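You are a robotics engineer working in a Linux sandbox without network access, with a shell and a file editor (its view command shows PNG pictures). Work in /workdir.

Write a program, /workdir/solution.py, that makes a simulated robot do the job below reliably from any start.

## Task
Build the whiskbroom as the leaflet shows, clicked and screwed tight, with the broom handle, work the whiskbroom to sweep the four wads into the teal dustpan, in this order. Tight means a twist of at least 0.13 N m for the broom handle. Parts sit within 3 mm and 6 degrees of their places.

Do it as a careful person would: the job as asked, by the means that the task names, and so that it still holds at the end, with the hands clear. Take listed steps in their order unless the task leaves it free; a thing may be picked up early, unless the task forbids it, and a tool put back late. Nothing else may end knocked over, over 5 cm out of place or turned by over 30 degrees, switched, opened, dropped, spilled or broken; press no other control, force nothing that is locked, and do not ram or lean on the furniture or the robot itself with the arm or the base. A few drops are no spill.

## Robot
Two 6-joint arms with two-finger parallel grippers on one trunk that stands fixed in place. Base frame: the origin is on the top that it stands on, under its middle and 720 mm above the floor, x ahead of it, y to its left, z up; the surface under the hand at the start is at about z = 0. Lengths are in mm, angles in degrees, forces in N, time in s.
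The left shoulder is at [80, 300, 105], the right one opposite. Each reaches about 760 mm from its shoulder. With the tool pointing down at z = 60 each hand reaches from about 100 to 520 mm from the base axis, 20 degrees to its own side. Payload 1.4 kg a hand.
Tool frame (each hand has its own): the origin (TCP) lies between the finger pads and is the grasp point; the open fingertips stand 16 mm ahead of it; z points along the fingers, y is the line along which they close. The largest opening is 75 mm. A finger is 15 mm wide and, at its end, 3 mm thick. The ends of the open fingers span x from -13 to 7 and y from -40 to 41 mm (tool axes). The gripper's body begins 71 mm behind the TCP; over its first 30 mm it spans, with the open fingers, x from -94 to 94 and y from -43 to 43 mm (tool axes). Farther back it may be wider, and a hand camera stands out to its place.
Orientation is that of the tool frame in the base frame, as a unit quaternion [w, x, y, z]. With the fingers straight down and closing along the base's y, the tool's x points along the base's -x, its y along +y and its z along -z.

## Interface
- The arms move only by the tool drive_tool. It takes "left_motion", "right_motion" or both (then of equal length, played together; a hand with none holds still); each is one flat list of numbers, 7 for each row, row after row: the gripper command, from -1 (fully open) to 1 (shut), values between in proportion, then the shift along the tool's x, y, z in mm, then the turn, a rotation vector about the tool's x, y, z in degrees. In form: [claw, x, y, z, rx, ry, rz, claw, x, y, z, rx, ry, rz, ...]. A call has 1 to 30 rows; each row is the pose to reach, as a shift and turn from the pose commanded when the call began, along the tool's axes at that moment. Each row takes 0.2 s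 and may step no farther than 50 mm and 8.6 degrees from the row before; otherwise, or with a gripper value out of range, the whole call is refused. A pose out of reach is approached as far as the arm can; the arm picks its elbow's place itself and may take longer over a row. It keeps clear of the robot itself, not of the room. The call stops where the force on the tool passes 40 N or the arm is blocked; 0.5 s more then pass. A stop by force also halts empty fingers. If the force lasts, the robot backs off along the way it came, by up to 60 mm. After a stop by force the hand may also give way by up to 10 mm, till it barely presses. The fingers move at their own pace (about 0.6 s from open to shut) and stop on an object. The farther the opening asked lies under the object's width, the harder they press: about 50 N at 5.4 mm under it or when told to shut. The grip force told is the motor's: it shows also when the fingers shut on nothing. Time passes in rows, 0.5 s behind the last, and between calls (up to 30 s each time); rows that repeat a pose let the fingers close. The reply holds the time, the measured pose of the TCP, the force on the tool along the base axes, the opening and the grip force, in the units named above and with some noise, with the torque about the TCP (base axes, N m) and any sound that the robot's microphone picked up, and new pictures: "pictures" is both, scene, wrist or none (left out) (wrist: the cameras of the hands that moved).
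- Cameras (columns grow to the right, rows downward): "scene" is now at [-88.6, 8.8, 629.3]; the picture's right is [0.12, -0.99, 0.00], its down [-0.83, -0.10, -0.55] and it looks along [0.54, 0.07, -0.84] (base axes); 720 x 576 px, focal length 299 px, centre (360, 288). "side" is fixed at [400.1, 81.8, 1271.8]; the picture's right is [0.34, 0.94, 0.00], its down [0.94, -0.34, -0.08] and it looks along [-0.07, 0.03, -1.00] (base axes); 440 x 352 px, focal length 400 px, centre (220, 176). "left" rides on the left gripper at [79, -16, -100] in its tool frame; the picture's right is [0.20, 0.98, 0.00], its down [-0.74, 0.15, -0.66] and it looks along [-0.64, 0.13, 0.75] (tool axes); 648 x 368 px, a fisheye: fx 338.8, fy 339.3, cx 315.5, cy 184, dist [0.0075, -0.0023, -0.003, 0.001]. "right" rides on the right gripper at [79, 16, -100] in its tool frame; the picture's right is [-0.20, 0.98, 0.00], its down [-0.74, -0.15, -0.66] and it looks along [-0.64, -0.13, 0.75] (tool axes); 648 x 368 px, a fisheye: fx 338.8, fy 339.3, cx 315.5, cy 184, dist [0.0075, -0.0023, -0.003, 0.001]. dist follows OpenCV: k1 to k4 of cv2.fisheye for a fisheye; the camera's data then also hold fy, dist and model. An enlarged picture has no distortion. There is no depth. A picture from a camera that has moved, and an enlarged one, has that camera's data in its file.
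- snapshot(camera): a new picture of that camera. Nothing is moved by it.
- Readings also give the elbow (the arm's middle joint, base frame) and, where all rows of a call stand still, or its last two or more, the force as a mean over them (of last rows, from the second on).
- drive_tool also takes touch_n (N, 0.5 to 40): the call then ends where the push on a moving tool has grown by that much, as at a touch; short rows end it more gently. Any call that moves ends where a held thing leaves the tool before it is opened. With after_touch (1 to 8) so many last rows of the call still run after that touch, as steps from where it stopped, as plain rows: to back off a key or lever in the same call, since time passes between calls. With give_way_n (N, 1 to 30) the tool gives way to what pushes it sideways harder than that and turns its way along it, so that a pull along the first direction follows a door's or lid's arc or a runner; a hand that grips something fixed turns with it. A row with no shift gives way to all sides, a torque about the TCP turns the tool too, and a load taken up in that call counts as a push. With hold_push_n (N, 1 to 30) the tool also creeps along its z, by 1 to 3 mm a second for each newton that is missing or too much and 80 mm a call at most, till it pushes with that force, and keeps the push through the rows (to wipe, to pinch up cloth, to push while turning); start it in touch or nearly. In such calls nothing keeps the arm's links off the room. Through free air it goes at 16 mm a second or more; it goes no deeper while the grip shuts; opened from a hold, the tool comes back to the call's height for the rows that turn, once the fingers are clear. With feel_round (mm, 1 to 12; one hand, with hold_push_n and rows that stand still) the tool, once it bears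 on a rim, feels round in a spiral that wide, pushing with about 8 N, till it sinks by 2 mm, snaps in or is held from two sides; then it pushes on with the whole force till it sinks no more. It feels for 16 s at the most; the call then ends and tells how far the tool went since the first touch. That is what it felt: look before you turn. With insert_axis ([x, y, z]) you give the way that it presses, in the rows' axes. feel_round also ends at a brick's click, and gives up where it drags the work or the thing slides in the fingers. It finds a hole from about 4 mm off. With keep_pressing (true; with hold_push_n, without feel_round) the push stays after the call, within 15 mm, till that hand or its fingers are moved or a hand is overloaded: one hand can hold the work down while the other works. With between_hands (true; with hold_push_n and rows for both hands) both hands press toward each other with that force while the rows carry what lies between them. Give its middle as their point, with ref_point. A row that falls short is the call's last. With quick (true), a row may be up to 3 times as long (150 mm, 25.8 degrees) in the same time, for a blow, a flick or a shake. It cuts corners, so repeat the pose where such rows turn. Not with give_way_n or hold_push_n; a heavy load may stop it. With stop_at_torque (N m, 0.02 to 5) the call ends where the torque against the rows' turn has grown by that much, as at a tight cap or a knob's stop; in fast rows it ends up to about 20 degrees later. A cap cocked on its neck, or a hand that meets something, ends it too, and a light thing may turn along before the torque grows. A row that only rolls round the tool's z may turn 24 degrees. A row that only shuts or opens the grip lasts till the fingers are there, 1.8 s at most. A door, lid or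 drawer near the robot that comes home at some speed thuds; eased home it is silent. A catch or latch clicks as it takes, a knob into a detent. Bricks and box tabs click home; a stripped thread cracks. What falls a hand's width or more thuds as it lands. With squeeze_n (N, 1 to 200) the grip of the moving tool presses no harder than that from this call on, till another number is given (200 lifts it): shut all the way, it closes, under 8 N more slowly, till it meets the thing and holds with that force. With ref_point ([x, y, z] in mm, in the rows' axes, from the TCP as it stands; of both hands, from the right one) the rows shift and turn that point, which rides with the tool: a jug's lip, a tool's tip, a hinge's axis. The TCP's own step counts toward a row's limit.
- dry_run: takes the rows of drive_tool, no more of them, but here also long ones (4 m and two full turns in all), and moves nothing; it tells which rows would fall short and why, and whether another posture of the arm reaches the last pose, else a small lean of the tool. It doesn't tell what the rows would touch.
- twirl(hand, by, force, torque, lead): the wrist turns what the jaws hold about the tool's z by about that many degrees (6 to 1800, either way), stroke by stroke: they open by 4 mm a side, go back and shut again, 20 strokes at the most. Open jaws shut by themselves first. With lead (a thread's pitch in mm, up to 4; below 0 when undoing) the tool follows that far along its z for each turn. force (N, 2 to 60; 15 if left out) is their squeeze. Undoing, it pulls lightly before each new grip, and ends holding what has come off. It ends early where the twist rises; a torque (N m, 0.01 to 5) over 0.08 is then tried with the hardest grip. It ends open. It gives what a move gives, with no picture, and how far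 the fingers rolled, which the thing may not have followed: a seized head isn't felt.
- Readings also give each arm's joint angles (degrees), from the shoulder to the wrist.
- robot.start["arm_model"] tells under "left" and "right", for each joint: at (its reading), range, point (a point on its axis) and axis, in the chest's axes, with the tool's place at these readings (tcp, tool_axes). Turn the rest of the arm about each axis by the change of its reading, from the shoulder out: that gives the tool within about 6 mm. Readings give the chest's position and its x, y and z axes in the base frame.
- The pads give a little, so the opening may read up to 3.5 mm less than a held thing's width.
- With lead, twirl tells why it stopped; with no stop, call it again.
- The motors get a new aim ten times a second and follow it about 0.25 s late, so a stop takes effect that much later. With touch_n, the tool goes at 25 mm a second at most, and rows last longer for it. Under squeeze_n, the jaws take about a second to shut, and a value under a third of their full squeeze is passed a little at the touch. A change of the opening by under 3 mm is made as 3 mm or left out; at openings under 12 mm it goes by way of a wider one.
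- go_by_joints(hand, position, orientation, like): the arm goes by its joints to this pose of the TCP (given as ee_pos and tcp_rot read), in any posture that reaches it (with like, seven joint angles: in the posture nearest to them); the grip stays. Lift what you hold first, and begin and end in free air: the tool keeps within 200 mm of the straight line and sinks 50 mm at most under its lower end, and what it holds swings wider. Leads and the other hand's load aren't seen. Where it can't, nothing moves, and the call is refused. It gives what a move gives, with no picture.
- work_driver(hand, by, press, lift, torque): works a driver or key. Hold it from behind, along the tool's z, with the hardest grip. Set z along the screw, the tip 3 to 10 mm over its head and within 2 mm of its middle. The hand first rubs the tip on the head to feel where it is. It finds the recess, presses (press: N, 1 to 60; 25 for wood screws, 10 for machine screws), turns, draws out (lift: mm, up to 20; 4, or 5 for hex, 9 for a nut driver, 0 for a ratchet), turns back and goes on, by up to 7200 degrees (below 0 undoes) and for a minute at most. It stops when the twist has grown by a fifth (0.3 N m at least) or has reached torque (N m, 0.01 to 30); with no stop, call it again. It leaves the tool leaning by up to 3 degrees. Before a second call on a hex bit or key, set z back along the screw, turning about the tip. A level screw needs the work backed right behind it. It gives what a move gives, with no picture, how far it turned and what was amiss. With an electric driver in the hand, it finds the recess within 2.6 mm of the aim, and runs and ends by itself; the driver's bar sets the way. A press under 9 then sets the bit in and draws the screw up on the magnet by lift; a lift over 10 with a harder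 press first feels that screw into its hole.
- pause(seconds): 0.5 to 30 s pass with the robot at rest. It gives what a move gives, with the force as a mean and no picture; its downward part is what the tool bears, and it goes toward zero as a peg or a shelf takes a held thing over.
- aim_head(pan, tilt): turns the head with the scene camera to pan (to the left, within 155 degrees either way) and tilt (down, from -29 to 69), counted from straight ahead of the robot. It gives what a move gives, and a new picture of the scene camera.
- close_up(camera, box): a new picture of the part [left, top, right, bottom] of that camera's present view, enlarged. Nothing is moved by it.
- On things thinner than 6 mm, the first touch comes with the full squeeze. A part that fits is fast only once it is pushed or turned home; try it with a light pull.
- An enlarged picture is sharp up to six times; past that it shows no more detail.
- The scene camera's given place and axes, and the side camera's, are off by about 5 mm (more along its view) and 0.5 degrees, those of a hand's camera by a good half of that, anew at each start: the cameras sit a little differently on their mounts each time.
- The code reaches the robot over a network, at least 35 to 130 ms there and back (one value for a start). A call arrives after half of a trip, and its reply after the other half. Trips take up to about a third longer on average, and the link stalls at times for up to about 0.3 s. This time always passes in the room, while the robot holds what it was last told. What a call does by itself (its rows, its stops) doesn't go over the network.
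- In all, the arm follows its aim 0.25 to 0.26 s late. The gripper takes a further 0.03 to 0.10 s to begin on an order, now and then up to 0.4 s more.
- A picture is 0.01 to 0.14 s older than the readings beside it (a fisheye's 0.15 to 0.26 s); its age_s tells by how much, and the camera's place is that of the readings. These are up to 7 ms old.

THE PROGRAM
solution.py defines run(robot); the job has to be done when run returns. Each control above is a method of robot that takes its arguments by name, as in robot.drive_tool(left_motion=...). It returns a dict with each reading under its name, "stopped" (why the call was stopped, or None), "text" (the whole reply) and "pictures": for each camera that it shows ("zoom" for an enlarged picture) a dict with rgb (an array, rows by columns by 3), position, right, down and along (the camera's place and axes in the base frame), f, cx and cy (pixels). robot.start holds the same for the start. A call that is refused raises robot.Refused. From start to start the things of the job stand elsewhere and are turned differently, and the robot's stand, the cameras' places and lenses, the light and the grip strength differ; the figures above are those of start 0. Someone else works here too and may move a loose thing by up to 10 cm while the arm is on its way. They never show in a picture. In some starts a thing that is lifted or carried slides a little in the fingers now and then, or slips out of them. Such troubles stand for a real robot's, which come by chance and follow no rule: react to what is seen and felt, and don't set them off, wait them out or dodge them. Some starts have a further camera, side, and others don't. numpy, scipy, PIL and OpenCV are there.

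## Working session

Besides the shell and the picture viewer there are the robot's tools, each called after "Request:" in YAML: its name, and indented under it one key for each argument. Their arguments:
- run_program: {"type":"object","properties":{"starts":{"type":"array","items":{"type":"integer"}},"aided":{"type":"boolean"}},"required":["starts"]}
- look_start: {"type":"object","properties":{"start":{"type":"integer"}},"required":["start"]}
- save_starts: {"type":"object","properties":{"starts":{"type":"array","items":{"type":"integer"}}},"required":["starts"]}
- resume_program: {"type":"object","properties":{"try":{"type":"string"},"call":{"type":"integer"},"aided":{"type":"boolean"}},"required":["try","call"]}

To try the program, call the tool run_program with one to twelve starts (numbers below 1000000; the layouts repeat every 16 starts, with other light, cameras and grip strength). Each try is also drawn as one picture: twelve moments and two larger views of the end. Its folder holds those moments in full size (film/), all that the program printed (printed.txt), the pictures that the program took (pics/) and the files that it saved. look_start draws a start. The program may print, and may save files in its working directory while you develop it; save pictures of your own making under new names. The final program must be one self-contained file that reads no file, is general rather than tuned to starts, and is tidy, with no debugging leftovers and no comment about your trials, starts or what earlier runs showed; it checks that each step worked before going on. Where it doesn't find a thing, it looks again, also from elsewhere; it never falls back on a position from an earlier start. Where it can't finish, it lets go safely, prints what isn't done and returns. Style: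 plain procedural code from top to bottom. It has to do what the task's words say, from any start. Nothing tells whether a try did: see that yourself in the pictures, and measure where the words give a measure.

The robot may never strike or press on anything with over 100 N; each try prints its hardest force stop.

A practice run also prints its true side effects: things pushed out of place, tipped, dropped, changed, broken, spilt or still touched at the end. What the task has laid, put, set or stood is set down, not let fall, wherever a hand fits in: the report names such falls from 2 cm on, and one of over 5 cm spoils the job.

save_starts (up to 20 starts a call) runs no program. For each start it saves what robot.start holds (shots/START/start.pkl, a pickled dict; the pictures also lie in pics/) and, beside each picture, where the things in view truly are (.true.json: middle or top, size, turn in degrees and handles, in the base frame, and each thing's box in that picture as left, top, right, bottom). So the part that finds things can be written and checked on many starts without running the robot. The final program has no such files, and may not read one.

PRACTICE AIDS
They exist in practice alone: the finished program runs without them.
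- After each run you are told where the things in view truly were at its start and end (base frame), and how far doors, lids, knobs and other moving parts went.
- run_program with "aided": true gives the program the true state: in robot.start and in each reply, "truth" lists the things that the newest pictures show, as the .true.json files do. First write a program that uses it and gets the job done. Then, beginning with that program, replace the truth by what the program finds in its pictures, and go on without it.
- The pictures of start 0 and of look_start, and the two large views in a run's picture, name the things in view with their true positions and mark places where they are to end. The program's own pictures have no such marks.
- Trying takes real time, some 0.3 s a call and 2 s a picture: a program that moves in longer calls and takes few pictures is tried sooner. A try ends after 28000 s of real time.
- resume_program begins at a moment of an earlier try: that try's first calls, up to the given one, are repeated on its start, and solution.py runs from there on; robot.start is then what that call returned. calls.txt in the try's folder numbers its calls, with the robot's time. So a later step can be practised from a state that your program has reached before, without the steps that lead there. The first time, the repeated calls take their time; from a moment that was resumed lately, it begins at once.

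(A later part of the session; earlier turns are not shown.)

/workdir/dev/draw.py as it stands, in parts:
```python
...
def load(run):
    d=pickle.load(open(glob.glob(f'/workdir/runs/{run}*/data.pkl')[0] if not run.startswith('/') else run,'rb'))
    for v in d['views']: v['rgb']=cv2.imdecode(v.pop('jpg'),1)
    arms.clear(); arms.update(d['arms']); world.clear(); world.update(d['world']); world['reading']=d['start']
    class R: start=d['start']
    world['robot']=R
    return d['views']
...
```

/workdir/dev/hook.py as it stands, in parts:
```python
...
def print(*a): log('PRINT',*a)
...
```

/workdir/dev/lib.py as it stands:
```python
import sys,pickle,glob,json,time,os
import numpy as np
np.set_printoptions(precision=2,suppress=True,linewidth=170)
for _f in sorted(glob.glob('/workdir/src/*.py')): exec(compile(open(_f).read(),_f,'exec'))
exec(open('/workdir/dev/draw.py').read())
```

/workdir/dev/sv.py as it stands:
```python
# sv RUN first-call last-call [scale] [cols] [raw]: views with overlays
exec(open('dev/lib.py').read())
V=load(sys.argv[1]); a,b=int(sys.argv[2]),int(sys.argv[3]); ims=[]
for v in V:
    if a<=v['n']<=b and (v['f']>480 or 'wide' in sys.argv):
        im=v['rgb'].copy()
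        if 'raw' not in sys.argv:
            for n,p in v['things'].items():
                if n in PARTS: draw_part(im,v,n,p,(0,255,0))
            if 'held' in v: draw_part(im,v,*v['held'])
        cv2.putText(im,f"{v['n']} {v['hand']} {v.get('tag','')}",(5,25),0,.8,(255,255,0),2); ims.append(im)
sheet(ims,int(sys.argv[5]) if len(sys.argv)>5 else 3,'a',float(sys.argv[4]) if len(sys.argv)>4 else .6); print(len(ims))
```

Request:
run_program:
  starts: [96,98,99,100,101,105,106]
  aided: true

```text
start 96: the program ran to its end; ended at 1256 s after 670 calls; force stops 0; side effects: none; picture: runs/027_start96/film.png
truly, at the start (base frame, mm): bristle bar middle [395.0, 41.0, 95.0], turned -92.0 degrees; broom collar middle [467.0, -158.0, 6.0], turned -95.0 degrees; grip sleeve middle [232.0, -142.0, 33.0], turned 127.0 degrees; bristle tuft middle [362.0, 317.0, 58.0], turned -92.0 degrees; bristle tuft middle [361.0, 257.0, 58.0], turned -92.0 degrees; bristle tuft middle [359.0, 197.0, 58.0], turned -92.0 degrees; bristle tuft middle [252.0, 320.0, 58.0], turned -92.0 degrees; bristle tuft middle [251.0, 260.0, 58.0], turned -92.0 degrees; bristle tuft middle [249.0, 200.0, 58.0], turned -92.0 degrees; broom shoulder middle [374.0, -171.0, 47.0], turned -92.0 degrees; broom handle middle [294.0, -146.0, 67.0], turned -92.0 degrees; hanging cap middle [268.0, -225.0, 22.0], turned 65.0 degrees; teal dustpan middle [491.0, 615.0, 32.0], turned -93.0 degrees; orange tissue wad middle [304.0, 438.0, 13.0], turned 167.0 degrees; small yellow t-shirt middle [606.0, 229.0, 32.0], its own corners (two of the hem, then the upper outer ends) [[527.0, 225.0, 1.0], [599.0, 233.0, 1.0], [655.0, 131.0, 1.0], [551.0, 306.0, 1.0]], the middle of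 its top edge [690.0, 206.0, 5.0], 21% lying open; whiskbroom leaflet middle [601.0, -145.0, 133.0], turned -88.0 degrees
truly, at the end (base frame, mm): bristle bar middle [395.0, 41.0, 95.0], turned -92.0 degrees; broom collar middle [467.0, -158.0, 6.0], turned -95.0 degrees; grip sleeve middle [233.0, -142.0, 33.0], turned 127.0 degrees; bristle tuft middle [511.0, 147.0, 7.0], turned -74.0 degrees; bristle tuft middle [394.0, 3.0, 65.0], turned 88.0 degrees; bristle tuft middle [393.0, -22.0, 65.0], turned -92.0 degrees; bristle tuft middle [253.0, 320.0, 58.0], turned -92.0 degrees; bristle tuft middle [397.0, 80.0, 65.0], turned -92.0 degrees; bristle tuft middle [396.0, 54.0, 65.0], turned -92.0 degrees; broom shoulder middle [374.0, -171.0, 47.0], turned -92.0 degrees; broom handle middle [295.0, -146.0, 67.0], turned -92.0 degrees; hanging cap middle [269.0, -225.0, 22.0], turned 65.0 degrees; teal dustpan middle [491.0, 615.0, 32.0], turned -93.0 degrees; grey project board middle [305.0, 44.0, 49.0], turned -92.0 degrees; small yellow t-shirt middle [606.0, 229.0, 32.0], its own corners (two of the hem, then the upper outer ends) [[527.0, 225.0, 1.0], [599.0, 233.0, 1.0], [655.0, 131.0, 1.0], [551.0, 306.0, 1.0]], the middle of its top edge [690.0, 206.0, 5.0], 21% lying open; whiskbroom leaflet middle [602.0, -147.0, 133.0], turned -88.0 degrees
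ERROR

start 98: the simulator could not run this start; take another

start 99: the program ran to its end; ended at 484 s after 295 calls; force stops 0; side effects: hb shoulder is still touched; picture: runs/027_start99/film.png
truly, at the start (base frame, mm): bristle bar middle [432.0, 39.0, 95.0], turned -91.0 degrees; broom collar middle [286.0, -171.0, 15.0], turned -57.0 degrees; grip sleeve middle [365.0, -240.0, 33.0], turned 150.0 degrees; bristle tuft middle [397.0, 314.0, 58.0], turned -91.0 degrees; bristle tuft middle [396.0, 254.0, 58.0], turned -91.0 degrees; bristle tuft middle [395.0, 194.0, 58.0], turned -91.0 degrees; bristle tuft middle [288.0, 317.0, 58.0], turned -91.0 degrees; bristle tuft middle [286.0, 257.0, 58.0], turned -91.0 degrees; bristle tuft middle [285.0, 197.0, 58.0], turned -91.0 degrees; broom shoulder middle [435.0, -205.0, 23.0], turned 94.0 degrees; broom handle middle [333.0, -149.0, 67.0], turned -91.0 degrees; hanging cap middle [276.0, -287.0, 9.0], turned -160.0 degrees; teal dustpan middle [557.0, 549.0, 32.0], turned 97.0 degrees; orange tissue wad middle [364.0, 452.0, 13.0], turned 167.0 degrees; red tissue wad middle [288.0, 438.0, 13.0], turned 27.0 degrees; green tissue wad middle [295.0, 512.0, 13.0], turned 8.0 degrees
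truly, at the end (base frame, mm): bristle bar middle [432.0, 39.0, 95.0], turned -91.0 degrees; broom collar middle [286.0, -171.0, 15.0], turned -57.0 degrees; grip sleeve middle [365.0, -240.0, 33.0], turned 150.0 degrees; bristle tuft middle [432.0, 26.0, 65.0], turned -91.0 degrees; bristle tuft middle [431.0, 1.0, 65.0], turned -91.0 degrees; bristle tuft middle [431.0, -25.0, 65.0], turned -91.0 degrees; bristle tuft middle [434.0, 103.0, 65.0], turned -91.0 degrees; bristle tuft middle [433.0, 77.0, 65.0], turned -91.0 degrees; bristle tuft middle [432.0, 52.0, 65.0], turned -91.0 degrees; broom shoulder middle [432.0, 39.0, 140.0], turned 89.0 degrees; broom handle middle [333.0, -149.0, 67.0], turned -91.0 degrees; hanging cap middle [276.0, -287.0, 9.0], turned -160.0 degrees; teal dustpan middle [557.0, 549.0, 32.0], turned 97.0 degrees; grey project board middle [342.0, 40.0, 49.0], turned -91.0 degrees; whiskbroom leaflet middle [611.0, -109.0, 133.0], turned -93.0 degrees; small yellow t-shirt middle [656.0, 229.0, 32.0], its own corners (two of the hem, then the upper outer ends) [[577.0, 225.0, 1.0], [649.0, 233.0, 1.0], [705.0, 131.0, 1.0], [601.0, 306.0, 1.0]], the middle of its top edge [740.0, 206.0, 5.0], 21% lying open
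ERROR

start 100: the program ran to its end; ended at 943 s after 524 calls; force stops 0; side effects: none; picture: runs/027_start100/film.png
truly, at the start (base frame, mm): bristle bar middle [448.0, 29.0, 95.0], turned -83.0 degrees; broom collar middle [506.0, -135.0, 12.0], turned -100.0 degrees; grip sleeve middle [300.0, -188.0, 33.0], turned 61.0 degrees; bristle tuft middle [374.0, 297.0, 58.0], turned -83.0 degrees; bristle tuft middle [382.0, 238.0, 58.0], turned -83.0 degrees; bristle tuft middle [389.0, 178.0, 58.0], turned -83.0 degrees; bristle tuft middle [265.0, 283.0, 58.0], turned -83.0 degrees; bristle tuft middle [272.0, 224.0, 58.0], turned -83.0 degrees; bristle tuft middle [280.0, 164.0, 58.0], turned -83.0 degrees; broom shoulder middle [460.0, -184.0, 47.0], turned -83.0 degrees; broom handle middle [378.0, -171.0, 67.0], turned -83.0 degrees; hanging cap middle [394.0, -270.0, 22.0], turned -22.0 degrees; teal dustpan middle [580.0, 451.0, 32.0], turned -176.0 degrees; orange tissue wad middle [389.0, 466.0, 13.0], turned 171.0 degrees; red tissue wad middle [294.0, 438.0, 13.0], turned -17.0 degrees; green tissue wad middle [287.0, 506.0, 13.0], turned 2.0 degrees
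truly, at the end (base frame, mm): bristle bar middle [448.0, 29.0, 95.0], turned -83.0 degrees; broom collar middle [449.0, 29.0, 161.0], turned -77.0 degrees; grip sleeve middle [449.0, 29.0, 251.0], turned 77.0 degrees; bristle tuft middle [450.0, 16.0, 65.0], turned -83.0 degrees; bristle tuft middle [453.0, -9.0, 65.0], turned -83.0 degrees; bristle tuft middle [456.0, -34.0, 65.0], turned -83.0 degrees; bristle tuft middle [440.0, 92.0, 65.0], turned -83.0 degrees; bristle tuft middle [443.0, 67.0, 65.0], turned -83.0 degrees; bristle tuft middle [447.0, 42.0, 65.0], turned -83.0 degrees; broom shoulder middle [448.0, 29.0, 139.0], turned -83.0 degrees; broom handle middle [448.0, 29.0, 225.0], turned 123.0 degrees; hanging cap middle [448.0, 29.0, 288.0], turned 70.0 degrees; teal dustpan middle [580.0, 451.0, 32.0], turned -176.0 degrees; grey project board middle [359.0, 18.0, 49.0], turned -83.0 degrees; whiskbroom leaflet middle [639.0, -147.0, 133.0], turned -89.0 degrees; small yellow t-shirt middle [656.0, 229.0, 32.0], its own corners (two of the hem, then the upper outer ends) [[577.0, 225.0, 1.0], [649.0, 233.0, 1.0], [705.0, 131.0, 1.0], [601.0, 306.0, 1.0]], the middle of its top edge [740.0, 206.0, 5.0], 21% lying open

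start 101: the simulator could not run this start; take another

start 105: the program ran to its end; ended at 476 s after 315 calls; force stops 0; side effects: hb shoulder is still touched; picture: runs/027_start105/film.png
truly, at the start (base frame, mm): bristle bar middle [415.0, 40.0, 95.0], turned -90.0 degrees; broom collar middle [343.0, -339.0, 6.0], turned 71.0 degrees; grip sleeve middle [294.0, -259.0, 33.0], turned -36.0 degrees; bristle tuft middle [375.0, 315.0, 58.0], turned -90.0 degrees; bristle tuft middle [375.0, 255.0, 58.0], turned -90.0 degrees; bristle tuft middle [375.0, 195.0, 58.0], turned -90.0 degrees; bristle tuft middle [265.0, 315.0, 58.0], turned -90.0 degrees; bristle tuft middle [265.0, 255.0, 58.0], turned -90.0 degrees; bristle tuft middle [265.0, 195.0, 58.0], turned -90.0 degrees; broom shoulder middle [400.0, -173.0, 47.0], turned -90.0 degrees; broom handle middle [320.0, -150.0, 67.0], turned -90.0 degrees; hanging cap middle [474.0, -138.0, 12.0], turned -96.0 degrees; teal dustpan middle [518.0, 479.0, 32.0], turned 178.0 degrees; orange tissue wad middle [316.0, 443.0, 13.0], turned 171.0 degrees; small yellow t-shirt middle [606.0, 229.0, 32.0], its own corners (two of the hem, then the upper outer ends) [[527.0, 225.0, 1.0], [599.0, 233.0, 1.0], [655.0, 131.0, 1.0], [551.0, 306.0, 1.0]], the middle of its top edge [690.0, 206.0, 5.0], 21% lying open; red tissue wad middle [233.0, 428.0, 13.0], turned 6.0 degrees
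truly, at the end (base frame, mm): bristle bar middle [415.0, 40.0, 95.0], turned -90.0 degrees; broom collar middle [343.0, -339.0, 6.0], turned 71.0 degrees; grip sleeve middle [294.0, -259.0, 33.0], turned -36.0 degrees; bristle tuft middle [415.0, 28.0, 65.0], turned -90.0 degrees; bristle tuft middle [415.0, 2.0, 65.0], turned -90.0 degrees; bristle tuft middle [415.0, -23.0, 65.0], turned -90.0 degrees; bristle tuft middle [415.0, 104.0, 65.0], turned -90.0 degrees; bristle tuft middle [415.0, 79.0, 65.0], turned -90.0 degrees; bristle tuft middle [415.0, 53.0, 65.0], turned -90.0 degrees; broom shoulder middle [431.0, 53.0, 194.0], turned -91.0 degrees; broom handle middle [320.0, -150.0, 67.0], turned -90.0 degrees; hanging cap middle [474.0, -138.0, 12.0], turned -96.0 degrees; teal dustpan middle [518.0, 479.0, 32.0], turned 178.0 degrees; grey project board middle [325.0, 40.0, 49.0], turned -90.0 degrees; whiskbroom leaflet middle [592.0, -113.0, 133.0], turned -92.0 degrees; small yellow t-shirt middle [606.0, 229.0, 32.0], its own corners (two of the hem, then the upper outer ends) [[527.0, 225.0, 1.0], [599.0, 233.0, 1.0], [655.0, 131.0, 1.0], [551.0, 306.0, 1.0]], the middle of its top edge [690.0, 206.0, 5.0], 21% lying open
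ERROR

start 106: the program ran to its end; ended at 999 s after 549 calls; force stops 0; side effects: hb grip is still touched; picture: runs/027_start106/film.png
truly, at the start (base frame, mm): bristle bar middle [408.0, 56.0, 95.0], turned -89.0 degrees; broom collar middle [390.0, -324.0, 6.0], turned -37.0 degrees; grip sleeve middle [465.0, -206.0, 12.0], turned 91.0 degrees; bristle tuft middle [365.0, 331.0, 58.0], turned -89.0 degrees; bristle tuft middle [366.0, 271.0, 58.0], turned -89.0 degrees; bristle tuft middle [366.0, 211.0, 58.0], turned -89.0 degrees; bristle tuft middle [255.0, 330.0, 58.0], turned -89.0 degrees; bristle tuft middle [256.0, 270.0, 58.0], turned -89.0 degrees; bristle tuft middle [256.0, 210.0, 58.0], turned -89.0 degrees; broom shoulder middle [251.0, -133.0, 23.0], turned -96.0 degrees; broom handle middle [315.0, -135.0, 67.0], turned -89.0 degrees; hanging cap middle [338.0, -350.0, 13.0], turned -75.0 degrees; teal dustpan middle [518.0, 510.0, 32.0], turned 166.0 degrees; orange tissue wad middle [327.0, 423.0, 13.0], turned 163.0 degrees; small yellow t-shirt middle [606.0, 229.0, 32.0], its own corners (two of the hem, then the upper outer ends) [[527.0, 225.0, 1.0], [599.0, 233.0, 1.0], [655.0, 131.0, 1.0], [551.0, 306.0, 1.0]], the middle of its top edge [690.0, 206.0, 5.0], 21% lying open; red tissue wad middle [235.0, 442.0, 13.0], turned -29.0 degrees
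truly, at the end (base frame, mm): bristle bar middle [408.0, 57.0, 95.0], turned -89.0 degrees; broom collar middle [407.0, 58.0, 161.0], turned 11.0 degrees; grip sleeve middle [407.0, 50.0, 306.0], turned 117.0 degrees; bristle tuft middle [408.0, 44.0, 65.0], turned -89.0 degrees; bristle tuft middle [409.0, 19.0, 65.0], turned -89.0 degrees; bristle tuft middle [409.0, -7.0, 65.0], turned -89.0 degrees; bristle tuft middle [407.0, 121.0, 65.0], turned -89.0 degrees; bristle tuft middle [408.0, 95.0, 65.0], turned -89.0 degrees; bristle tuft middle [408.0, 70.0, 65.0], turned -89.0 degrees; broom shoulder middle [407.0, 57.0, 139.0], turned 91.0 degrees; broom handle middle [406.0, 57.0, 225.0], turned 123.0 degrees; hanging cap middle [338.0, -350.0, 13.0], turned -75.0 degrees; teal dustpan middle [518.0, 510.0, 32.0], turned 166.0 degrees; grey project board middle [318.0, 56.0, 49.0], turned -89.0 degrees; whiskbroom leaflet middle [590.0, -120.0, 133.0], turned -90.0 degrees; small yellow t-shirt middle [606.0, 229.0, 32.0], its own corners (two of the hem, then the upper outer ends) [[527.0, 225.0, 1.0], [599.0, 233.0, 1.0], [655.0, 131.0, 1.0], [551.0, 306.0, 1.0]], the middle of its top edge [690.0, 206.0, 5.0], 21% lying open
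ERROR
```

```bash
cd /workdir; for s in 99 105 106; do echo == $s; ./lg 027_start$s 42 190 | grep -v settle; done; ls runs/027_start98 runs/027_start101; ./lg 027_start98 3; ./lg 027_start101 3
```

```text
== 99
[251 t=408] CHECKPOINT tuft 3
[252 t=412] plan_move right shoulder ('h11 l6 lo', np.int64(10), ([0., 0., 101.]), True)
[261 t=422] best_pose shoulder (([-28.7, -246.5, 25.3]), 'tilt', 91, 'yaw', -179, (0.65))
[261 t=422] plan_move right shoulder ('h6 l5 lo', np.int64(10), ([0., 0., 101.]), True)
[269 t=434] take right shoulder [0.0, 8.3]
[278 t=452] check_hold [-0. 0.4 -0.6 0.3 1.7 0.1] at [2.5 -1. 124.9] share 0.61 [0.31, 0.78]
[285 t=464] check_hold [-0.7 -1. -0.3 -0.3 0.7 -0.1] at [-0.8 -0.3 117. ] share 0.41 [0.41, 0.73]
[291 t=475] check_hold [0. -0.3 -0.1 0. 0.1 -0.1] at [-0.5 0.5 117.4] share 0.40 [0.52, 0.76]
[295 t=483] Traceback (most recent call last):
 File "solution.py", line 1934, in run
 try: experiment(robot)
 ~~~~~~~~~~^^^^^^^
 File "solution.py", line 1974, in experiment
 persist(add_part,name)
 ~~~~~~~^^^^^^^^^^^^^^^
 File "solution.py", line 1888, in persist
 return step(*arguments)
 File "solution.py", line 1857, in add_part
 if not any(push(hand, tool_for(hand, seat), seat[:3, 3], force) for force in forces or (6,)) and forces:
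 ~~~^^^^^^^^^^^^^^^^^^^^^^^^^^^^^^^^^^^^^^^^^^^^^^^^^^^^^^^^^^^^^^^^^^^^^^^^^^^^^^^^^^
 File "solution.py", line 1857, in <genexpr>
 if not any(push(hand, tool_for(hand, seat), seat[:3, 3], force) for force in forces or (6,)) and forces:
 ~~~~^^^^^^^^^^^^^^^^^^^^^^^^^^^^^^^^^^^^^^^^^^^^^^^^
 File "solution.py", line 1710, in push
 check(hand, play(hand, [bearing(hand, tool, point, force * share) for share in shares]))
 ~~~~^^^^^^^^^^^^^^^^^^^^^^^^^^^^^^^^^^^^^^^^^^^^^^^^^^^^^^^^^^^^^^^^^^^^^^^
 File "solution.py", line 1052, in play
 reply = call("drive_tool", **{hand + "_motion": [float(x) for x in rows]}, pictures="none", **options)
 File "solution.py", line 1905, in call
 r=_call(control,**k)
 File "solution.py", line 463, in call
 reply = getattr(world["robot"], control)(**arguments)
 ~~~~~~~~~~~~^^
Refused: row 10 steps farther than a row can; nothing moved

== 105
[295 t=457] check_hold [-0. -0.5 -0.2 -0. 0.1 -0.2] at [2.3 -0.5 125. ] share 0.41 [0.92, 0.45]
[301 t=462] check_hold [0.1 -1. 0.1 -0.3 0.2 -0.1] at [2.9 -0.3 134.3] share 0.43 [0.95, 0.53]
[307 t=468] check_hold [0. 0. -0.1 -0.2 0. -0.1] at [3.3 1.5 137.9] share 0.43 [0.89, 0.52]
[313 t=474] check_hold [-0.1 1.4 0. -0. -0.3 0.1] at [3. 0.2 137.4] share 0.48 [0.95, 0.52]
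[315 t=476] Traceback (most recent call last):
 File "solution.py", line 1934, in run
 try: experiment(robot)
 ~~~~~~~~~~^^^^^^^
 File "solution.py", line 1974, in experiment
 persist(add_part,name)
 ~~~~~~~^^^^^^^^^^^^^^^
 File "solution.py", line 1888, in persist
 return step(*arguments)
 File "solution.py", line 1845, in add_part
 lead = enter(hand, seat, entry, radius, least)
 File "solution.py", line 1739, in enter
 ~~~^^^^^^^^^^^^^^^^^^^^^^^^^^^^^^^^^^
 better = come_in(hand, start, goal, lead, shake)
 File "solution.py", line 1171, in come_in
 check(hand, play(hand, [far] + [loose, loose, far, far] * shake + [(far + near) / 2, near, near]))
 ~~~~^^^^^^^^^^^^^^^^^^^^^^^^^^^^^^^^^^^^^^^^^^^^^^^^^^^^^^^^^^^^^^^^^^^^^^^^^^^^^^^^^
 File "solution.py", line 1052, in play
 reply = call("drive_tool", **{hand + "_motion": [float(x) for x in rows]}, pictures="none", **options)
 File "solution.py", line 1905, in call
 r=_call(control,**k)
 File "solution.py", line 463, in call
 reply = getattr(world["robot"], control)(**arguments)
 ~~~~~~~~~~~~^^
Refused: row 1 steps farther than a row can; nothing moved

== 106
[488 t=862] best_pose sleeve (([77.3, -263.4, 11.6]), 'tilt', 89, 'yaw', -122, (0.73))
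[488 t=862] PRINT the left hand found no way to take the sleeve
[491 t=873] plan_move right sleeve ('h-6 l11 lo', (25.5), ([0., 0., 274.]), True)
[499 t=883] best_pose sleeve (([30. , -263.1, 11.4]), 'tilt', 90, 'yaw', 85, (0.77))
[499 t=883] PRINT the right hand found no way to take the sleeve
[510 t=913] best_pose sleeve (([77.4, -263.4, 11.7]), 'tilt', 90, 'yaw', 112, (0.75))
[510 t=913] PRINT the left hand found no way to take the sleeve
[513 t=924] plan_move right sleeve ('h6 l9 lo', (25.5), ([0., 0., 274.]), True)
[521 t=938] best_pose sleeve (([77.3, -263.3, 12.1]), 'tilt', 90, 'yaw', -42, (0.75))
[521 t=938] plan_move right sleeve ('h-1 l15 lo', (25.5), ([0., -0., 274.]), True)
[529 t=953] take right sleeve [0.0, 22.6]
[538 t=978] check_hold [-0.8 -1.2 0.7 1. -0.8 -0. ] at [-2.6 -9.8 326.9] share 0.49 [0.0, 0.53]
[545 t=991] check_hold [0.1 0.1 -0.1 -0. 0. -0. ] at [-3. -3.9 311.3] share 0.64 [0.0, 0.94]
[547 t=997] STOP stopped in row 8 (right hand): the arm was blocked; the commanded pose is now the measured one [([43., 0., 131., -65., 84., 3.])]
[547 t=997] PRINT the right arm was stopped: stopped in row 8 (right hand): the arm was blocked; the commanded pose is now the measured one
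[549 t=999] Traceback (most recent call last):
 File "solution.py", line 1934, in run
 try: experiment(robot)
 ~~~~~~~~~~^^^^^^^
 File "solution.py", line 1974, in experiment
 persist(add_part,name)
 ~~~~~~~^^^^^^^^^^^^^^^
 File "solution.py", line 1888, in persist
 return step(*arguments)
 File "solution.py", line 1845, in add_part
 lead = enter(hand, seat, entry, radius, least)
 File "solution.py", line 1739, in enter
 ~~~^^^^^^^^^^^^^^^^^^^^^^^^^^^^^^^^^^
 better = come_in(hand, start, goal, lead, shake)
 File "solution.py", line 1171, in come_in
 check(hand, play(hand, [far] + [loose, loose, far, far] * shake + [(far + near) / 2, near, near]))
 ~~~~~^^^^^^^^^^^^^^^^^^^^^^^^^^^^^^^^^^^^^^^^^^^^^^^^^^^^^^^^^^^^^^^^^^^^^^^^^^^^^^^^^^^^^^^^^^^^^
 File "solution.py", line 1061, in check
 raise Trouble(f"the {hand} arm was stopped: {stopped}")
<run_path>.Trouble: the right arm was stopped: stopped in row 8 (right hand): the arm was blocked; the commanded pose is now the measured one

runs/027_start101:
ck_ready.pkl
ck_tuft1.pkl
ck_tuft2.pkl
ck_tuft3.pkl
ck_tuft4.pkl
ck_tuft5.pkl
ck_tuft6.pkl
log.txt
pics
printed.txt
solution.py

runs/027_start98:
ck_ready.pkl
ck_tuft1.pkl
ck_tuft2.pkl
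ck_tuft4.pkl
ck_tuft5.pkl
log.txt
pics
printed.txt
solution.py
[245 t=395] check_hold [-0.3 -0. -0.2 0.1 0.6 -0.3] at [-1.2 -11.1 101.6] share 0.66 [0.75, 0.8]
[245 t=395] PRINT the tuft 6 did not go on
[256 t=405] check_hold [-0.8 -0.1 0.2 -0.1 0.2 0.3] at [-0.3 -12.9 120.6] share 0.64 [0.79, 0.89]
[268 t=425] plan_move right shoulder ('h9 l47 lo', np.int64(10), ([-0., 0., 101.]), True)
[276 t=442] best_pose shoulder (([18.2, -320.9, 20.7]), 'tilt', 94, 'yaw', 23, (0.57))
[276 t=442] PRINT the shoulder is not where it was seen
```

```bash
cd /workdir && ./lg 027_start96 400 150 | grep -v "settle\|plan_move\|^ \|check_hold" | awk 'NR>12' | head -60; echo; ./lg 027_start98 400 150 | grep -v "settle\|plan_move\|best_pose" | tail -32; ls -la --time-style=full-iso runs/027_start*/log.txt | awk '{print $7,$9}'
```

```text
[94 t=166] take left tuft 4 [23.5, 75.0]
[114 t=198] HEARD snap
[116 t=201] CHECKPOINT tuft 4
[124 t=212] take left tuft 2 [23.5, 75.0]
[147 t=248] HEARD snap
[149 t=251] CHECKPOINT tuft 2
[158 t=263] take left tuft 5 [23.5, 75.0]
[228 t=381] PRINT the tuft 5 did not click
[245 t=403] best_pose tuft 5 (([-4.2, -6.5, 87. ]), 'tilt', 139, 'yaw', -4, (0.36))
[245 t=403] best_pose tuft 5 (([-7.3, -26.8, -10.9]), 'tilt', 71, 'yaw', -81, (0.46))
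[245 t=403] search tuft 5 
[255 t=424] best_pose tuft 5 (([-1.7, -26.3, 9.9]), 'tilt', 86, 'yaw', -80, (0.6))
[255 t=424] PRINT the left hand found no way to take the tuft 5
[266 t=447] best_pose tuft 5 (([-0.8, -25.2, 15.6]), 'tilt', 88, 'yaw', 169, (0.68))
[275 t=466] take left tuft 5 [23.5, 75.0]
[299 t=515] HEARD snap
[301 t=518] CHECKPOINT tuft 5
[310 t=533] take left tuft 6 [23.5, 75.0]
[312 t=539] HEARD thud
[312 t=539] STOP stopped in row 8 (left hand): the held thing left the tool; the commanded pose is now the measured one [([37., 10., 73., 56., 112., 2
[312 t=539] PRINT the left arm was stopped: stopped in row 8 (left hand): the held thing left the tool; the commanded pose is now the measured one
[328 t=565] best_pose tuft 6 (([145.6, -99.2, 11.2]), 'tilt', 5, 'yaw', -5, (0.19))
[341 t=582] best_pose tuft 6 (([174.6, -243.8, -1. ]), 'tilt', 0, 'yaw', 40, (0.0))
[341 t=582] best_pose tuft 6 (([170.5, -133.5, -35.8]), 'tilt', 50, 'yaw', -170, (0.12))
[341 t=582] best_pose tuft 6 (([-145.8, 201.6, 40.2]), 'tilt', 85, 'yaw', 169, (0.3))
[341 t=582] best_pose tuft 6 (([144.7, -225.8, -1. ]), 'tilt', 0, 'yaw', 22, (0.12))
[354 t=604] best_pose tuft 6 (([73.2, 92.2, -13.9]), 'tilt', 72, 'yaw', 111, (0.22))
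[354 t=604] best_pose tuft 6 (([-151.3, 205. , 28.9]), 'tilt', 71, 'yaw', -166, (0.25))
[354 t=604] best_pose tuft 6 (([138.5, 147.8, 18.1]), 'tilt', 19, 'yaw', 56, (0.12))
[354 t=604] best_pose tuft 6 (([65.2, 101.7, 20.4]), 'tilt', 97, 'yaw', 103, (0.41))
[367 t=630] best_pose tuft 6 (([245.6, -12.2, -1. ]), 'tilt', 0, 'yaw', 102, (0.0))
[367 t=630] best_pose tuft 6 (([140.8, -194.1, 41. ]), 'tilt', 92, 'yaw', 22, (0.42))
[367 t=630] best_pose tuft 6 (([135.4, -76. , 31.3]), 'tilt', 18, 'yaw', 109, (0.08))
[380 t=656] best_pose tuft 6 (([2.8, 164.4, -19.6]), 'tilt', 45, 'yaw', -83, (0.28))
[406 t=706] best_pose tuft 6 (([-39.2, 226.3, 32.1]), 'tilt', 60, 'yaw', -2, (0.33))
[421 t=735] best_pose tuft 6 (([153.4, -261.8, 33.9]), 'tilt', 80, 'yaw', -163, (0.35))
[421 t=735] best_pose tuft 6 (([149.7, -305.6, 38.8]), 'tilt', 95, 'yaw', 118, (0.29))
[421 t=735] best_pose tuft 6 (([144.6, -307. , 43.2]), 'tilt', 96, 'yaw', 30, (0.31))
[421 t=735] best_pose tuft 6 (([180.9, -242.8, 6.2]), 'tilt', 83, 'yaw', -167, (0.31))
[436 t=774] PRINT the tuft 6 was not found
[452 t=804] best_pose tuft 6 (([164.5, 147.5, -1. ]), 'tilt', 0, 'yaw', -107, (0.18))
[467 t=826] best_pose tuft 6 (([172.7, -123.4, -40.2]), 'tilt', 45, 'yaw', -166, (0.09))
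[467 t=826] best_pose tuft 6 (([-136.6, 191. , 51.6]), 'tilt', 92, 'yaw', -172, (0.35))
[467 t=826] best_pose tuft 6 (([156. , -265.1, -1. ]), 'tilt', 0, 'yaw', 39, (0.22))
[467 t=826] best_pose tuft 6 (([-226.9, 103.8, 40.3]), 'tilt', 0, 'yaw', 40, 0.0)
[479 t=848] best_pose tuft 6 (([125.8, 117.3, 13.8]), 'tilt', 107, 'yaw', -62, (0.35))
[479 t=848] best_pose tuft 6 (([-29.5, 198.4, 48.1]), 'tilt', 88, 'yaw', 105, (0.28))
[479 t=848] best_pose tuft 6 (([221.5, 96.1, -7. ]), 'tilt', 0, 'yaw', 83, (0.03))
[479 t=848] best_pose tuft 6 (([-143.8, 158.3, 45.1]), 'tilt', 147, 'yaw', -83, (0.18))
[493 t=878] best_pose tuft 6 (([146.9, -202.1, 30.4]), 'tilt', 69, 'yaw', 170, (0.43))
[493 t=878] best_pose tuft 6 (([161. , -206.8, 14.6]), 'tilt', 64, 'yaw', 156, (0.41))
[493 t=878] best_pose tuft 6 (([155.2, -204.1, 21.9]), 'tilt', 73, 'yaw', -18, (0.44))
[493 t=878] best_pose tuft 6 (([221.7, -0.3, -1. ]), 'tilt', 0, 'yaw', 122, (0.0))
[548 t=990] best_pose tuft 6 (([141.1, -308.8, 35.2]), 'tilt', 73, 'yaw', 4, (0.33))
[548 t=990] best_pose tuft 6 (([142.8, -302.5, 41.9]), 'tilt', 82, 'yaw', 1, (0.38))
[548 t=990] best_pose tuft 6 (([141.5, -306.9, 46.8]), 'tilt', 88, 'yaw', 179, (0.37))
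[548 t=990] best_pose tuft 6 (([143.1, -308. , 44.8]), 'tilt', 84, 'yaw', 0, (0.36))
[567 t=1041] PRINT the tuft 6 was not found
[584 t=1075] best_pose tuft 6 (([278.3, -116.2, -1. ]), 'tilt', 0, 'yaw', 40, (0.0))
[584 t=1075] best_pose tuft 6 (([290.3, -104.3, -1. ]), 'tilt', 0, 'yaw', 40, (0.0))

[69 t=133] check_hold [0.8 -0.4 -1.2 -0.2 0. -0. ] at [1.2 9.7 119.6] share 0.57 [0.72, 0.9]
[75 t=141] check_hold [0.6 0.1 -0.6 -0. 0.3 -0.2] at [-0.5 13.2 101.9] share 0.58 [0.91, 0.81]
[84 t=157] HEARD snap
[86 t=160] CHECKPOINT tuft 1
[95 t=171] take left tuft 4 [23.7, 75.0]
[100 t=180] check_hold [1. 0.8 -0.6 0.6 0.1 -0.3] at [-0.1 -65.2 121.1] share 0.67 [0.65, 0.86]
[107 t=191] check_hold [-0.1 0.1 -0.2 0.1 0.2 -0.4] at [0.8 -64.1 104.1] share 0.71 [0.74, 0.88]
[116 t=206] HEARD snap
[118 t=209] CHECKPOINT tuft 4
[126 t=220] take left tuft 2 [23.7, 75.0]
[131 t=226] check_hold [-0.7 -0.8 -0.7 -0.5 0.2 -0.1] at [-1.9 37.2 118.8] share 0.61 [0.72, 0.76]
[136 t=232] check_hold [0.7 0.2 -0.3 0. -0.2 0.2] at [1.1 39.3 102.7] share 0.61 [0.8, 0.68]
[142 t=241] check_hold [-0.9 -0.1 0.4 -0.1 0.3 -0.1] at [-1.2 39.1 102.4] share 0.63 [0.72, 0.79]
[148 t=251] check_hold [0.2 0.1 0.3 0. -0.2 0. ] at [-0.3 38.2 104.4] share 0.66 [0.76, 0.74]
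[157 t=266] HEARD snap
[159 t=269] CHECKPOINT tuft 2
[168 t=280] take left tuft 5 [23.5, 75.0]
[173 t=287] check_hold [0.8 0.4 -0.8 0.4 0.3 -0.8] at [0.8 -40.7 120.9] share 0.65 [0.69, 0.84]
[179 t=295] check_hold [0. -0.1 -0. -0.1 0.2 -0.3] at [-0.5 -37.2 102.7] share 0.73 [0.74, 0.8]
[188 t=311] HEARD snap
[190 t=314] CHECKPOINT tuft 5
[198 t=324] take left tuft 6 [23.5, 75.0]
[203 t=331] check_hold [0.9 -0.5 -1.1 -0.3 0.1 -0.2] at [3. -15.2 121. ] share 0.59 [0.78, 0.76]
[209 t=339] check_hold [0.2 -0.1 -0.2 -0. 0.3 -0.4] at [-0.8 -11.3 103.2] share 0.76 [0.78, 0.74]
[215 t=349] check_hold [-1.2 -0.2 0.3 -0.1 0.3 -0.2] at [4.1 -17.4 107. ] share 0.66 [0.22, 0.79]
[221 t=358] check_hold [2.3 0.5 -0.8 -0.1 -0.5 -0.1] at [6. -16.2 105.1] share 0.67 [0.36, 0.76]
[227 t=367] check_hold [-2.1 -0.6 1. -0.1 0.1 0.1] at [-7.9 -10. 101.2] share 0.53 [0.78, 0.75]
[233 t=377] check_hold [-0.6 0. 0.1 0.1 0.4 0.8] at [-2. -10.1 101.3] share 0.63 [0.83, 0.81]
[239 t=386] check_hold [-0.6 0. -0.3 0. 0.8 0.6] at [-3.1 -10.2 101.3] share 0.66 [0.77, 0.84]
[245 t=395] check_hold [-0.3 -0. -0.2 0.1 0.6 -0.3] at [-1.2 -11.1 101.6] share 0.66 [0.75, 0.8]
[245 t=395] PRINT the tuft 6 did not go on
[256 t=405] check_hold [-0.8 -0.1 0.2 -0.1 0.2 0.3] at [-0.3 -12.9 120.6] share 0.64 [0.79, 0.89]
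20:35:08.891376830 runs/027_start100/log.txt
20:07:37.060020387 runs/027_start101/log.txt
20:19:14.636049810 runs/027_start105/log.txt
20:34:59.960089682 runs/027_start106/log.txt
20:40:26.096103438 runs/027_start96/log.txt
20:07:39.288020481 runs/027_start98/log.txt
20:19:32.408050559 runs/027_start99/log.txt
```

```bash
cd /workdir && for s in 99 100 105 106 101; do echo == $s; ./lg 027_start$s 900 150 | grep "CHECKP\|PRINT\|STOP\|TRUTH\|search\|set_down" | sed 's/CHECKPOINT//' | tr '\n' ';' | cut -c1-1500; echo; done
```

```text
== 99
[53 t=112]  ready;[88 t=165]  tuft 1;[124 t=219]  tuft 4;[156 t=268]  tuft 2;[190 t=317]  tuft 5;[221 t=364]  tuft 6;[251 t=408]  tuft 3;

== 100
[50 t=100]  ready;[87 t=158]  tuft 1;[116 t=202]  tuft 4;[144 t=243]  tuft 2;[176 t=291]  tuft 5;[208 t=339]  tuft 6;[235 t=378]  tuft 3;[272 t=433] TRUTH shoulder (([0., 0., 139.]), 'yaw', 0.0, 'tilt', 0, 'bar', [448.0, 29.0, 95.0], 0);[273 t=435]  shoulder;[317 t=515] TRUTH collar (([1. , -0.1, 161. ]), 'yaw', 7.0, 'tilt', 0, 'bar', [448.0, 29.0, 95.0], 0);[318 t=517]  collar;[424 t=760] TRUTH handle (([0., 0., 225.]), 'yaw', 206.0, 'tilt', 0, 'bar', [448.0, 29.0, 95.0], 0);[425 t=761]  handle;[461 t=828] TRUTH sleeve (([0., 0., 251.]), 'yaw', 159.0, 'tilt', 0, 'bar', [448.0, 29.0, 95.0], 0);[462 t=830]  sleeve;[487 t=884] set_down right ;[523 t=942] TRUTH cap (([0., 0., 288.]), 'yaw', 153.0, 'tilt', 0, 'bar', [448.0, 29.0, 95.0], 0);[524 t=943]  cap;

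== 105
[64 t=123] search cap ;[65 t=126]  ready;[100 t=179]  tuft 1;[130 t=222]  tuft 4;[159 t=262]  tuft 2;[191 t=307]  tuft 5;[222 t=351]  tuft 6;[261 t=407]  tuft 3;

== 106
[78 t=140] search shoulder ;[79 t=144]  ready;[114 t=198]  tuft 1;[142 t=239]  tuft 4;[173 t=284]  tuft 2;[211 t=338]  tuft 5;[241 t=380]  tuft 6;[274 t=428]  tuft 3;[312 t=495] TRUTH shoulder (([0., 0., 139.]), 'yaw', 180.0, 'tilt', 0, 'bar', [409.0, 57.0, 95.0], 0);[313 t=497]  shoulder;[361 t=577] TRUTH collar (([0., 1., 161.]), 'yaw', 100.0, 'tilt', 0, 'bar', [409.0, 57.0, 95.0], 0);[362 t=579]  collar;[455 t=784] TRUTH handle (([0., 0., 225.]), 'yaw', 212.0, 'tilt', 0, 'bar', [408.0, 56.0, 95.0], 0);[456 t=786]  handle;[466 t=809] PRINT the left hand found no way to take the sleeve;[477 t=832] PRINT the right hand found no way to take the sleeve;[488 t=862] PRINT the left hand found no way to take the sleeve;[499 t=883] PRINT the right hand found no way to take the sleeve;[510 t=913] PRINT the left hand found no way to take the sleeve;[547 t=997] STOP stopped in row 8 (right hand): the arm was blocked; the commanded pose is now the measured one [([43., 0., 131., -65., 84., 3.])];[547 t=997] PRINT the right arm was stopped: stopped in row 8 (right hand): the arm was blocked; the commanded pose is now the measured one;

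== 101
[55 t=110]  ready;[90 t=163]  tuft 1;[121 t=211]  tuft 4;[150 t=252]  tuft 2;[178 t=292]  tuft 5;[211 t=342]  tuft 6;[240 t=384]  tuft 3;[254 t=405] PRINT the shoulder is not where it was seen;[268 t=425] search shoulder ;[276 t=442] PRINT the shoulder is not where it was seen;
```

```bash
cd /workdir && ./lg 027_start96 900 140 | awk -F'[[ ]' '$2>=158 && $2<=229' | head -40; echo; ./lg 027_start96 900 140 | awk -F'[[ ]' '$2>=266 && $2<=312' | grep -v settle; grep -o "cpu=[0-9]*" runs/027_start100/log.txt | tail -1; python dev/sv.py 027_start96 160 200 0.5 4
```

```text
[158 t=263] take left tuft 5 [23.5, 75.0]
[163 t=269] check_hold [0.8 -1.1 -0.2 -0.4 0. -0.8] at [3.9 -41.5 122.4] share 0.61 [0.75, 0.76]
[168 t=280] settle 4 [4.8 -5.2 7.1] [-1.2 -1.2 -0.2]
[170 t=280] check_hold [-1.3 -0.5 0.4 -0.2 -0.1 -0.6] at [3.9 -44.8 112.8] share 0.56 [0.72, 0.74]
[174 t=290] settle 4 [7.4 -3.9 3.4] [-0.8 -1.3 0.5]
[176 t=290] check_hold [-0.8 0.2 -0.5 -0.1 1.2 0.4] at [6.5 -41.9 106.4] share 0.55 [0.2, 0.75]
[180 t=299] settle 4 [4.3 -2.7 2.1] [-0.7 -0.8 0.4]
[182 t=299] check_hold [1.4 0.2 -0.9 -0. 0.5 0.2] at [5.7 -40.7 104.7] share 0.67 [0.21, 0.89]
[186 t=309] settle 4 [-11.3 6.2 -4.8] [1.2 2.2 -0.9]
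[188 t=309] check_hold [-3.1 -0.8 1.4 -0.4 0.1 0.5] at [-14.4 -33.3 101.1] share 0.60 [0.7, 0.73]
[192 t=318] settle 4 [0.5 0.5 -2.1] [0.1 0.3 0.1]
[194 t=318] check_hold [-0.8 -0.3 0.1 -0.2 0.2 0.1] at [-1.2 -37.9 100.7] share 0.62 [0.66, 0.73]
[200 t=331] settle 4 [0.6 -0.1 0.3] [0.1 -0. 0.2]
[202 t=331] check_hold [-2. 2.2 0.9 0.9 0.6 0.7] at [-1.9 -35.4 103.1] share 0.42 [0.55, 0.77]
[206 t=340] settle 4 [-0.5 0.6 -2. ] [0.2 0.1 -0.1]
[208 t=340] check_hold [-0.3 0.2 0.3 0.1 -0.5 0.2] at [-0.4 -37.6 101. ] share 0.49 [0.58, 0.84]
[216 t=353] settle 2 [0.9 -0.9 1.6] [-0.2 -0.1 0.3]
[224 t=370] settle 2 [0.5 -1.1 0.6] [-0.1 0. -0.2]
[228 t=381] PRINT the tuft 5 did not click

[266 t=447] best_pose tuft 5 (([-0.8, -25.2, 15.6]), 'tilt', 88, 'yaw', 169, (0.68))
[266 t=447] plan_move left tuft 5 ('h13 l13 hi', (24.4), ([0., -38., 35.]), True)
[275 t=466] take left tuft 5 [23.5, 75.0]
[285 t=486] check_hold [1. -1.1 -1.7 -0.4 -0.6 0.6] at [-0.1 -43.5 119. ] share 0.56 [0.62, 0.73]
[291 t=498] check_hold [0.1 -0.1 -0. -0.3 -0.4 0.1] at [0.3 -37.6 104. ] share 0.63 [0.45, 0.77]
[299 t=515] HEARD snap
[301 t=518] CHECKPOINT tuft 5
[301 t=518] plan_move left tuft 6 ('h0 l39 lo', (24.4), ([0., -13., 35.]), True)
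[301 t=518] plan_move left tuft 6 ('h0 l39 lo', (24.4), ([0., -13., 35.]), True)
[310 t=533] take left tuft 6 [23.5, 75.0]
[312 t=539] HEARD thud
[312 t=539] STOP stopped in row 8 (left hand): the held thing left the tool; the commanded pose is now the measured one [([37., 10., 73., 56
[312 t=539] PRINT the left arm was stopped: stopped in row 8 (left hand): the held thing left the tool; the commanded pose is now the measur
cpu=143
12
```

View /workdir/v/a.png

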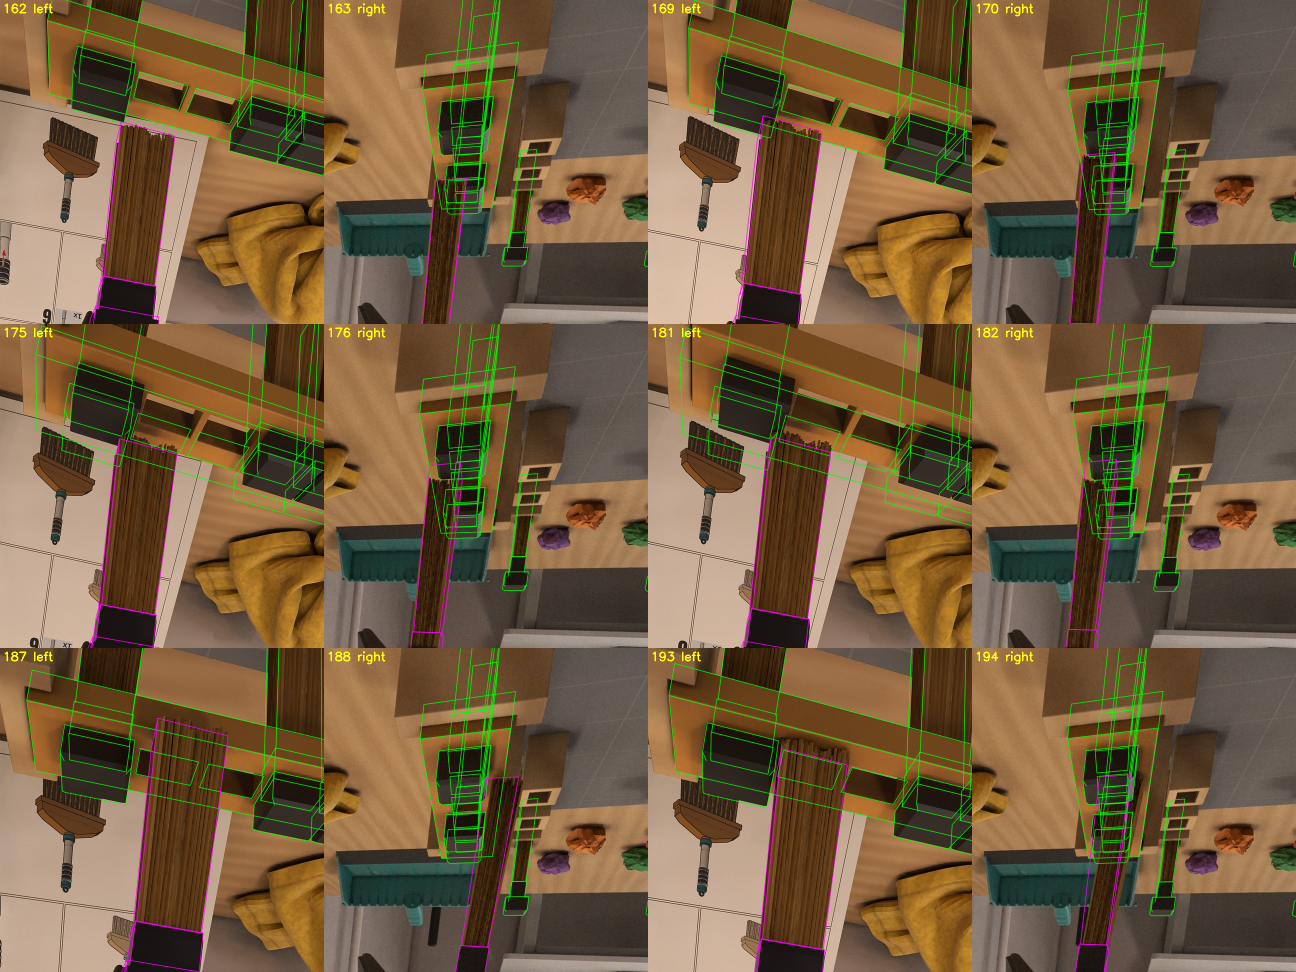

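```bash
cd /workdir && python - <<'E'
import pickle,numpy as np
np.set_printoptions(precision=2,suppress=True,linewidth=170)
d=pickle.load(open('runs/027_start105/data.pkl','rb'))
for h,n,aim,row,rd,F,M,st in d['forces']:
    if 283<n<304: print(n,aim,(aim-rd),np.array(F))
for s in (100,106,99):
    d=pickle.load(open(f'runs/027_start{s}/data.pkl','rb'))
    for hand in ('left','right'):
        L=np.array([aim-rd for h,n,aim,row,rd,F,M,st in d['forces'] if h==hand])
        print(s,hand,np.percentile(L,3,axis=0),np.percentile(L,97,axis=0))
E
./lg 027_start105 60 150 | head -22; python dev/sv.py 027_start105 285 315 0.5 4
```

```text
289 [ 36.81  34.9   54.01  64.7   60.33 -53.13] [ 0.1  -0.73  1.36 -1.05  1.06 -0.64] [-6.4 -3.4 -4.9]
290 [ 36.86  34.38  56.38  62.84  59.78 -52.46] [ 0.04 -1.17  3.58 -2.83  0.47  0.01] [-5.7 -4.3 -4.1]
291 [ 36.8   33.55  59.63  60.53  60.23 -52.54] [ 0.11 -1.79  5.51 -5.04  0.76 -0.04] [5.6 3.9 2.2]
292 [ 36.84  33.18  60.79  59.21  60.41 -52.57] [ 0.   -2.29  7.91 -6.51  0.36 -0.09] [6.9 4.1 2.5]
293 [ 36.79  32.73  62.69  57.79  60.23 -52.61] [-0.02 -2.82 10.21 -8.    0.14 -0.08] [ 0.3  0.2 -0.2]
296 [ 36.94  32.72  62.55  57.89  60.23 -52.69] [  0.04  -3.78  14.01 -10.28   0.14  -0.07] [-7.2 -4.4 -4.7]
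297 [ 36.95  30.93  69.92  53.18  59.9  -52.69] [  0.06  -5.42  20.89 -15.04  -0.18  -0.14] [0.1 0.3 0.3]
298 [ 36.96  29.95  74.04  50.32  59.7  -52.74] [  0.06  -6.41  25.   -17.86  -0.38  -0.19] [-2.  -0.3 -1.3]
299 [ 36.96  28.96  78.16  47.48  59.51 -52.78] [  0.06  -7.39  29.12 -20.7   -0.57  -0.24] [-1.7 -1.1 -1.6]
302 [ 37.05  28.5   79.04  46.74  59.41 -52.8 ] [ -0.02  -8.44  31.98 -22.42  -0.61  -0.2 ] [6.9 4.1 2.7]
303 [ 36.98  25.81  88.77  40.29  59.05 -52.84] [ -0.08 -11.1   41.56 -28.89  -1.01  -0.27] [6.8 3.9 2. ]
100 left [-0.16 -0.43 -0.83 -1.09 -0.7  -0.76] [0.27 0.41 0.55 1.32 0.88 0.66]
100 right [-0.16 -0.72 -0.45 -1.34 -0.8  -0.98] [0.17 0.5  1.6  1.38 0.69 1.98]
106 left [-0.34 -0.65 -0.57 -0.96 -0.66 -0.83] [0.21 0.28 0.63 1.18 0.62 0.79]
106 right [-0.09 -0.78 -0.39 -1.44 -1.41 -1.15] [0.28 0.96 1.8  9.86 0.76 1.31]
99 left [-0.18 -0.32 -0.8  -1.11 -0.64 -0.6 ] [0.4  0.45 0.41 1.22 0.7  0.72]
99 right [-0.11 -0.24 -0.48 -1.46 -1.12 -0.77] [0.25 0.46 0.55 0.84 0.79 0.62]
[222 t=351] plan_move left tuft 3 ('h0 l27 lo', (24.4), ([-0., 64., 35.]), True)
[222 t=351] plan_move left tuft 3 ('h0 l27 lo', (24.4), ([-0., 64., 35.]), True)
[231 t=363] settle 3 [-0.1 0.6 -0.2] [-0. 0. 0.2]
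[232 t=364] take left tuft 3 [23.4, 74.9]
[238 t=371] check_hold [0.9 -1.2 -0.9 -0.8 0. 1.3] at [-1.8 62.7 115.6] share 0.76 [0.74, 0.51]
[243 t=381] settle 4 [-0.1 0. 0.7] [-0.1 -0. 0. ]
[245 t=381] check_hold [0.7 0. -0.3 -0.1 0. 0.4] at [0.7 65. 104.4] share 0.71 [0.72, 0.56]
[249 t=390] settle 4 [0.8 0.7 -0.3] [0. 0. -0.1]
[251 t=390] check_hold [0.3 0. -0.4 -0.1 -0.1 0.2] at [0.8 64.5 103.1] share 0.65 [0.68, 0.51]
[258 t=401] settle 1 [-1.2 0.6 0.1] [-0. 0.2 0. ]
[259 t=404] HEARD snap
[261 t=407] CHECKPOINT tuft 3
[262 t=410] plan_move right shoulder ('h90 l39 lo', np.int64(30), ([0., 0., 101.]), True)
[270 t=421] best_pose shoulder (([-14.8, -212.8, 9.5]), 'tilt', 0, 'yaw', 0, (0.63))
[270 t=421] plan_move right shoulder ('h90 l39 lo', np.int64(30), ([-0., -0., 101.]), True)
[277 t=431] settle 2 [-0.4 -0. 0.1] [-0.1 0.1 -0.2]
[278 t=432] take right shoulder [0.0, 28.5]
[288 t=450] check_hold [-0.2 0.4 0.5 0.2 0.1 0.3] at [0.5 1.6 124.8] share 0.38 [0.74, 0.47]
[293 t=457] settle 4 [1.6 0.5 9.6] [-0.1 -0.4 -0.1]
[295 t=457] check_hold [-0. -0.5 -0.2 -0. 0.1 -0.2] at [2.3 -0.5 125. ] share 0.41 [0.92, 0.45]
[299 t=462] settle 4 [2.3 0.5 18. ] [0.1 -0.5 -0.2]
[301 t=462] check_hold [0.1 -1. 0.1 -0.3 0.2 -0.1] at [2.9 -0.3 134.3] share 0.43 [0.95, 0.53]
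5
```

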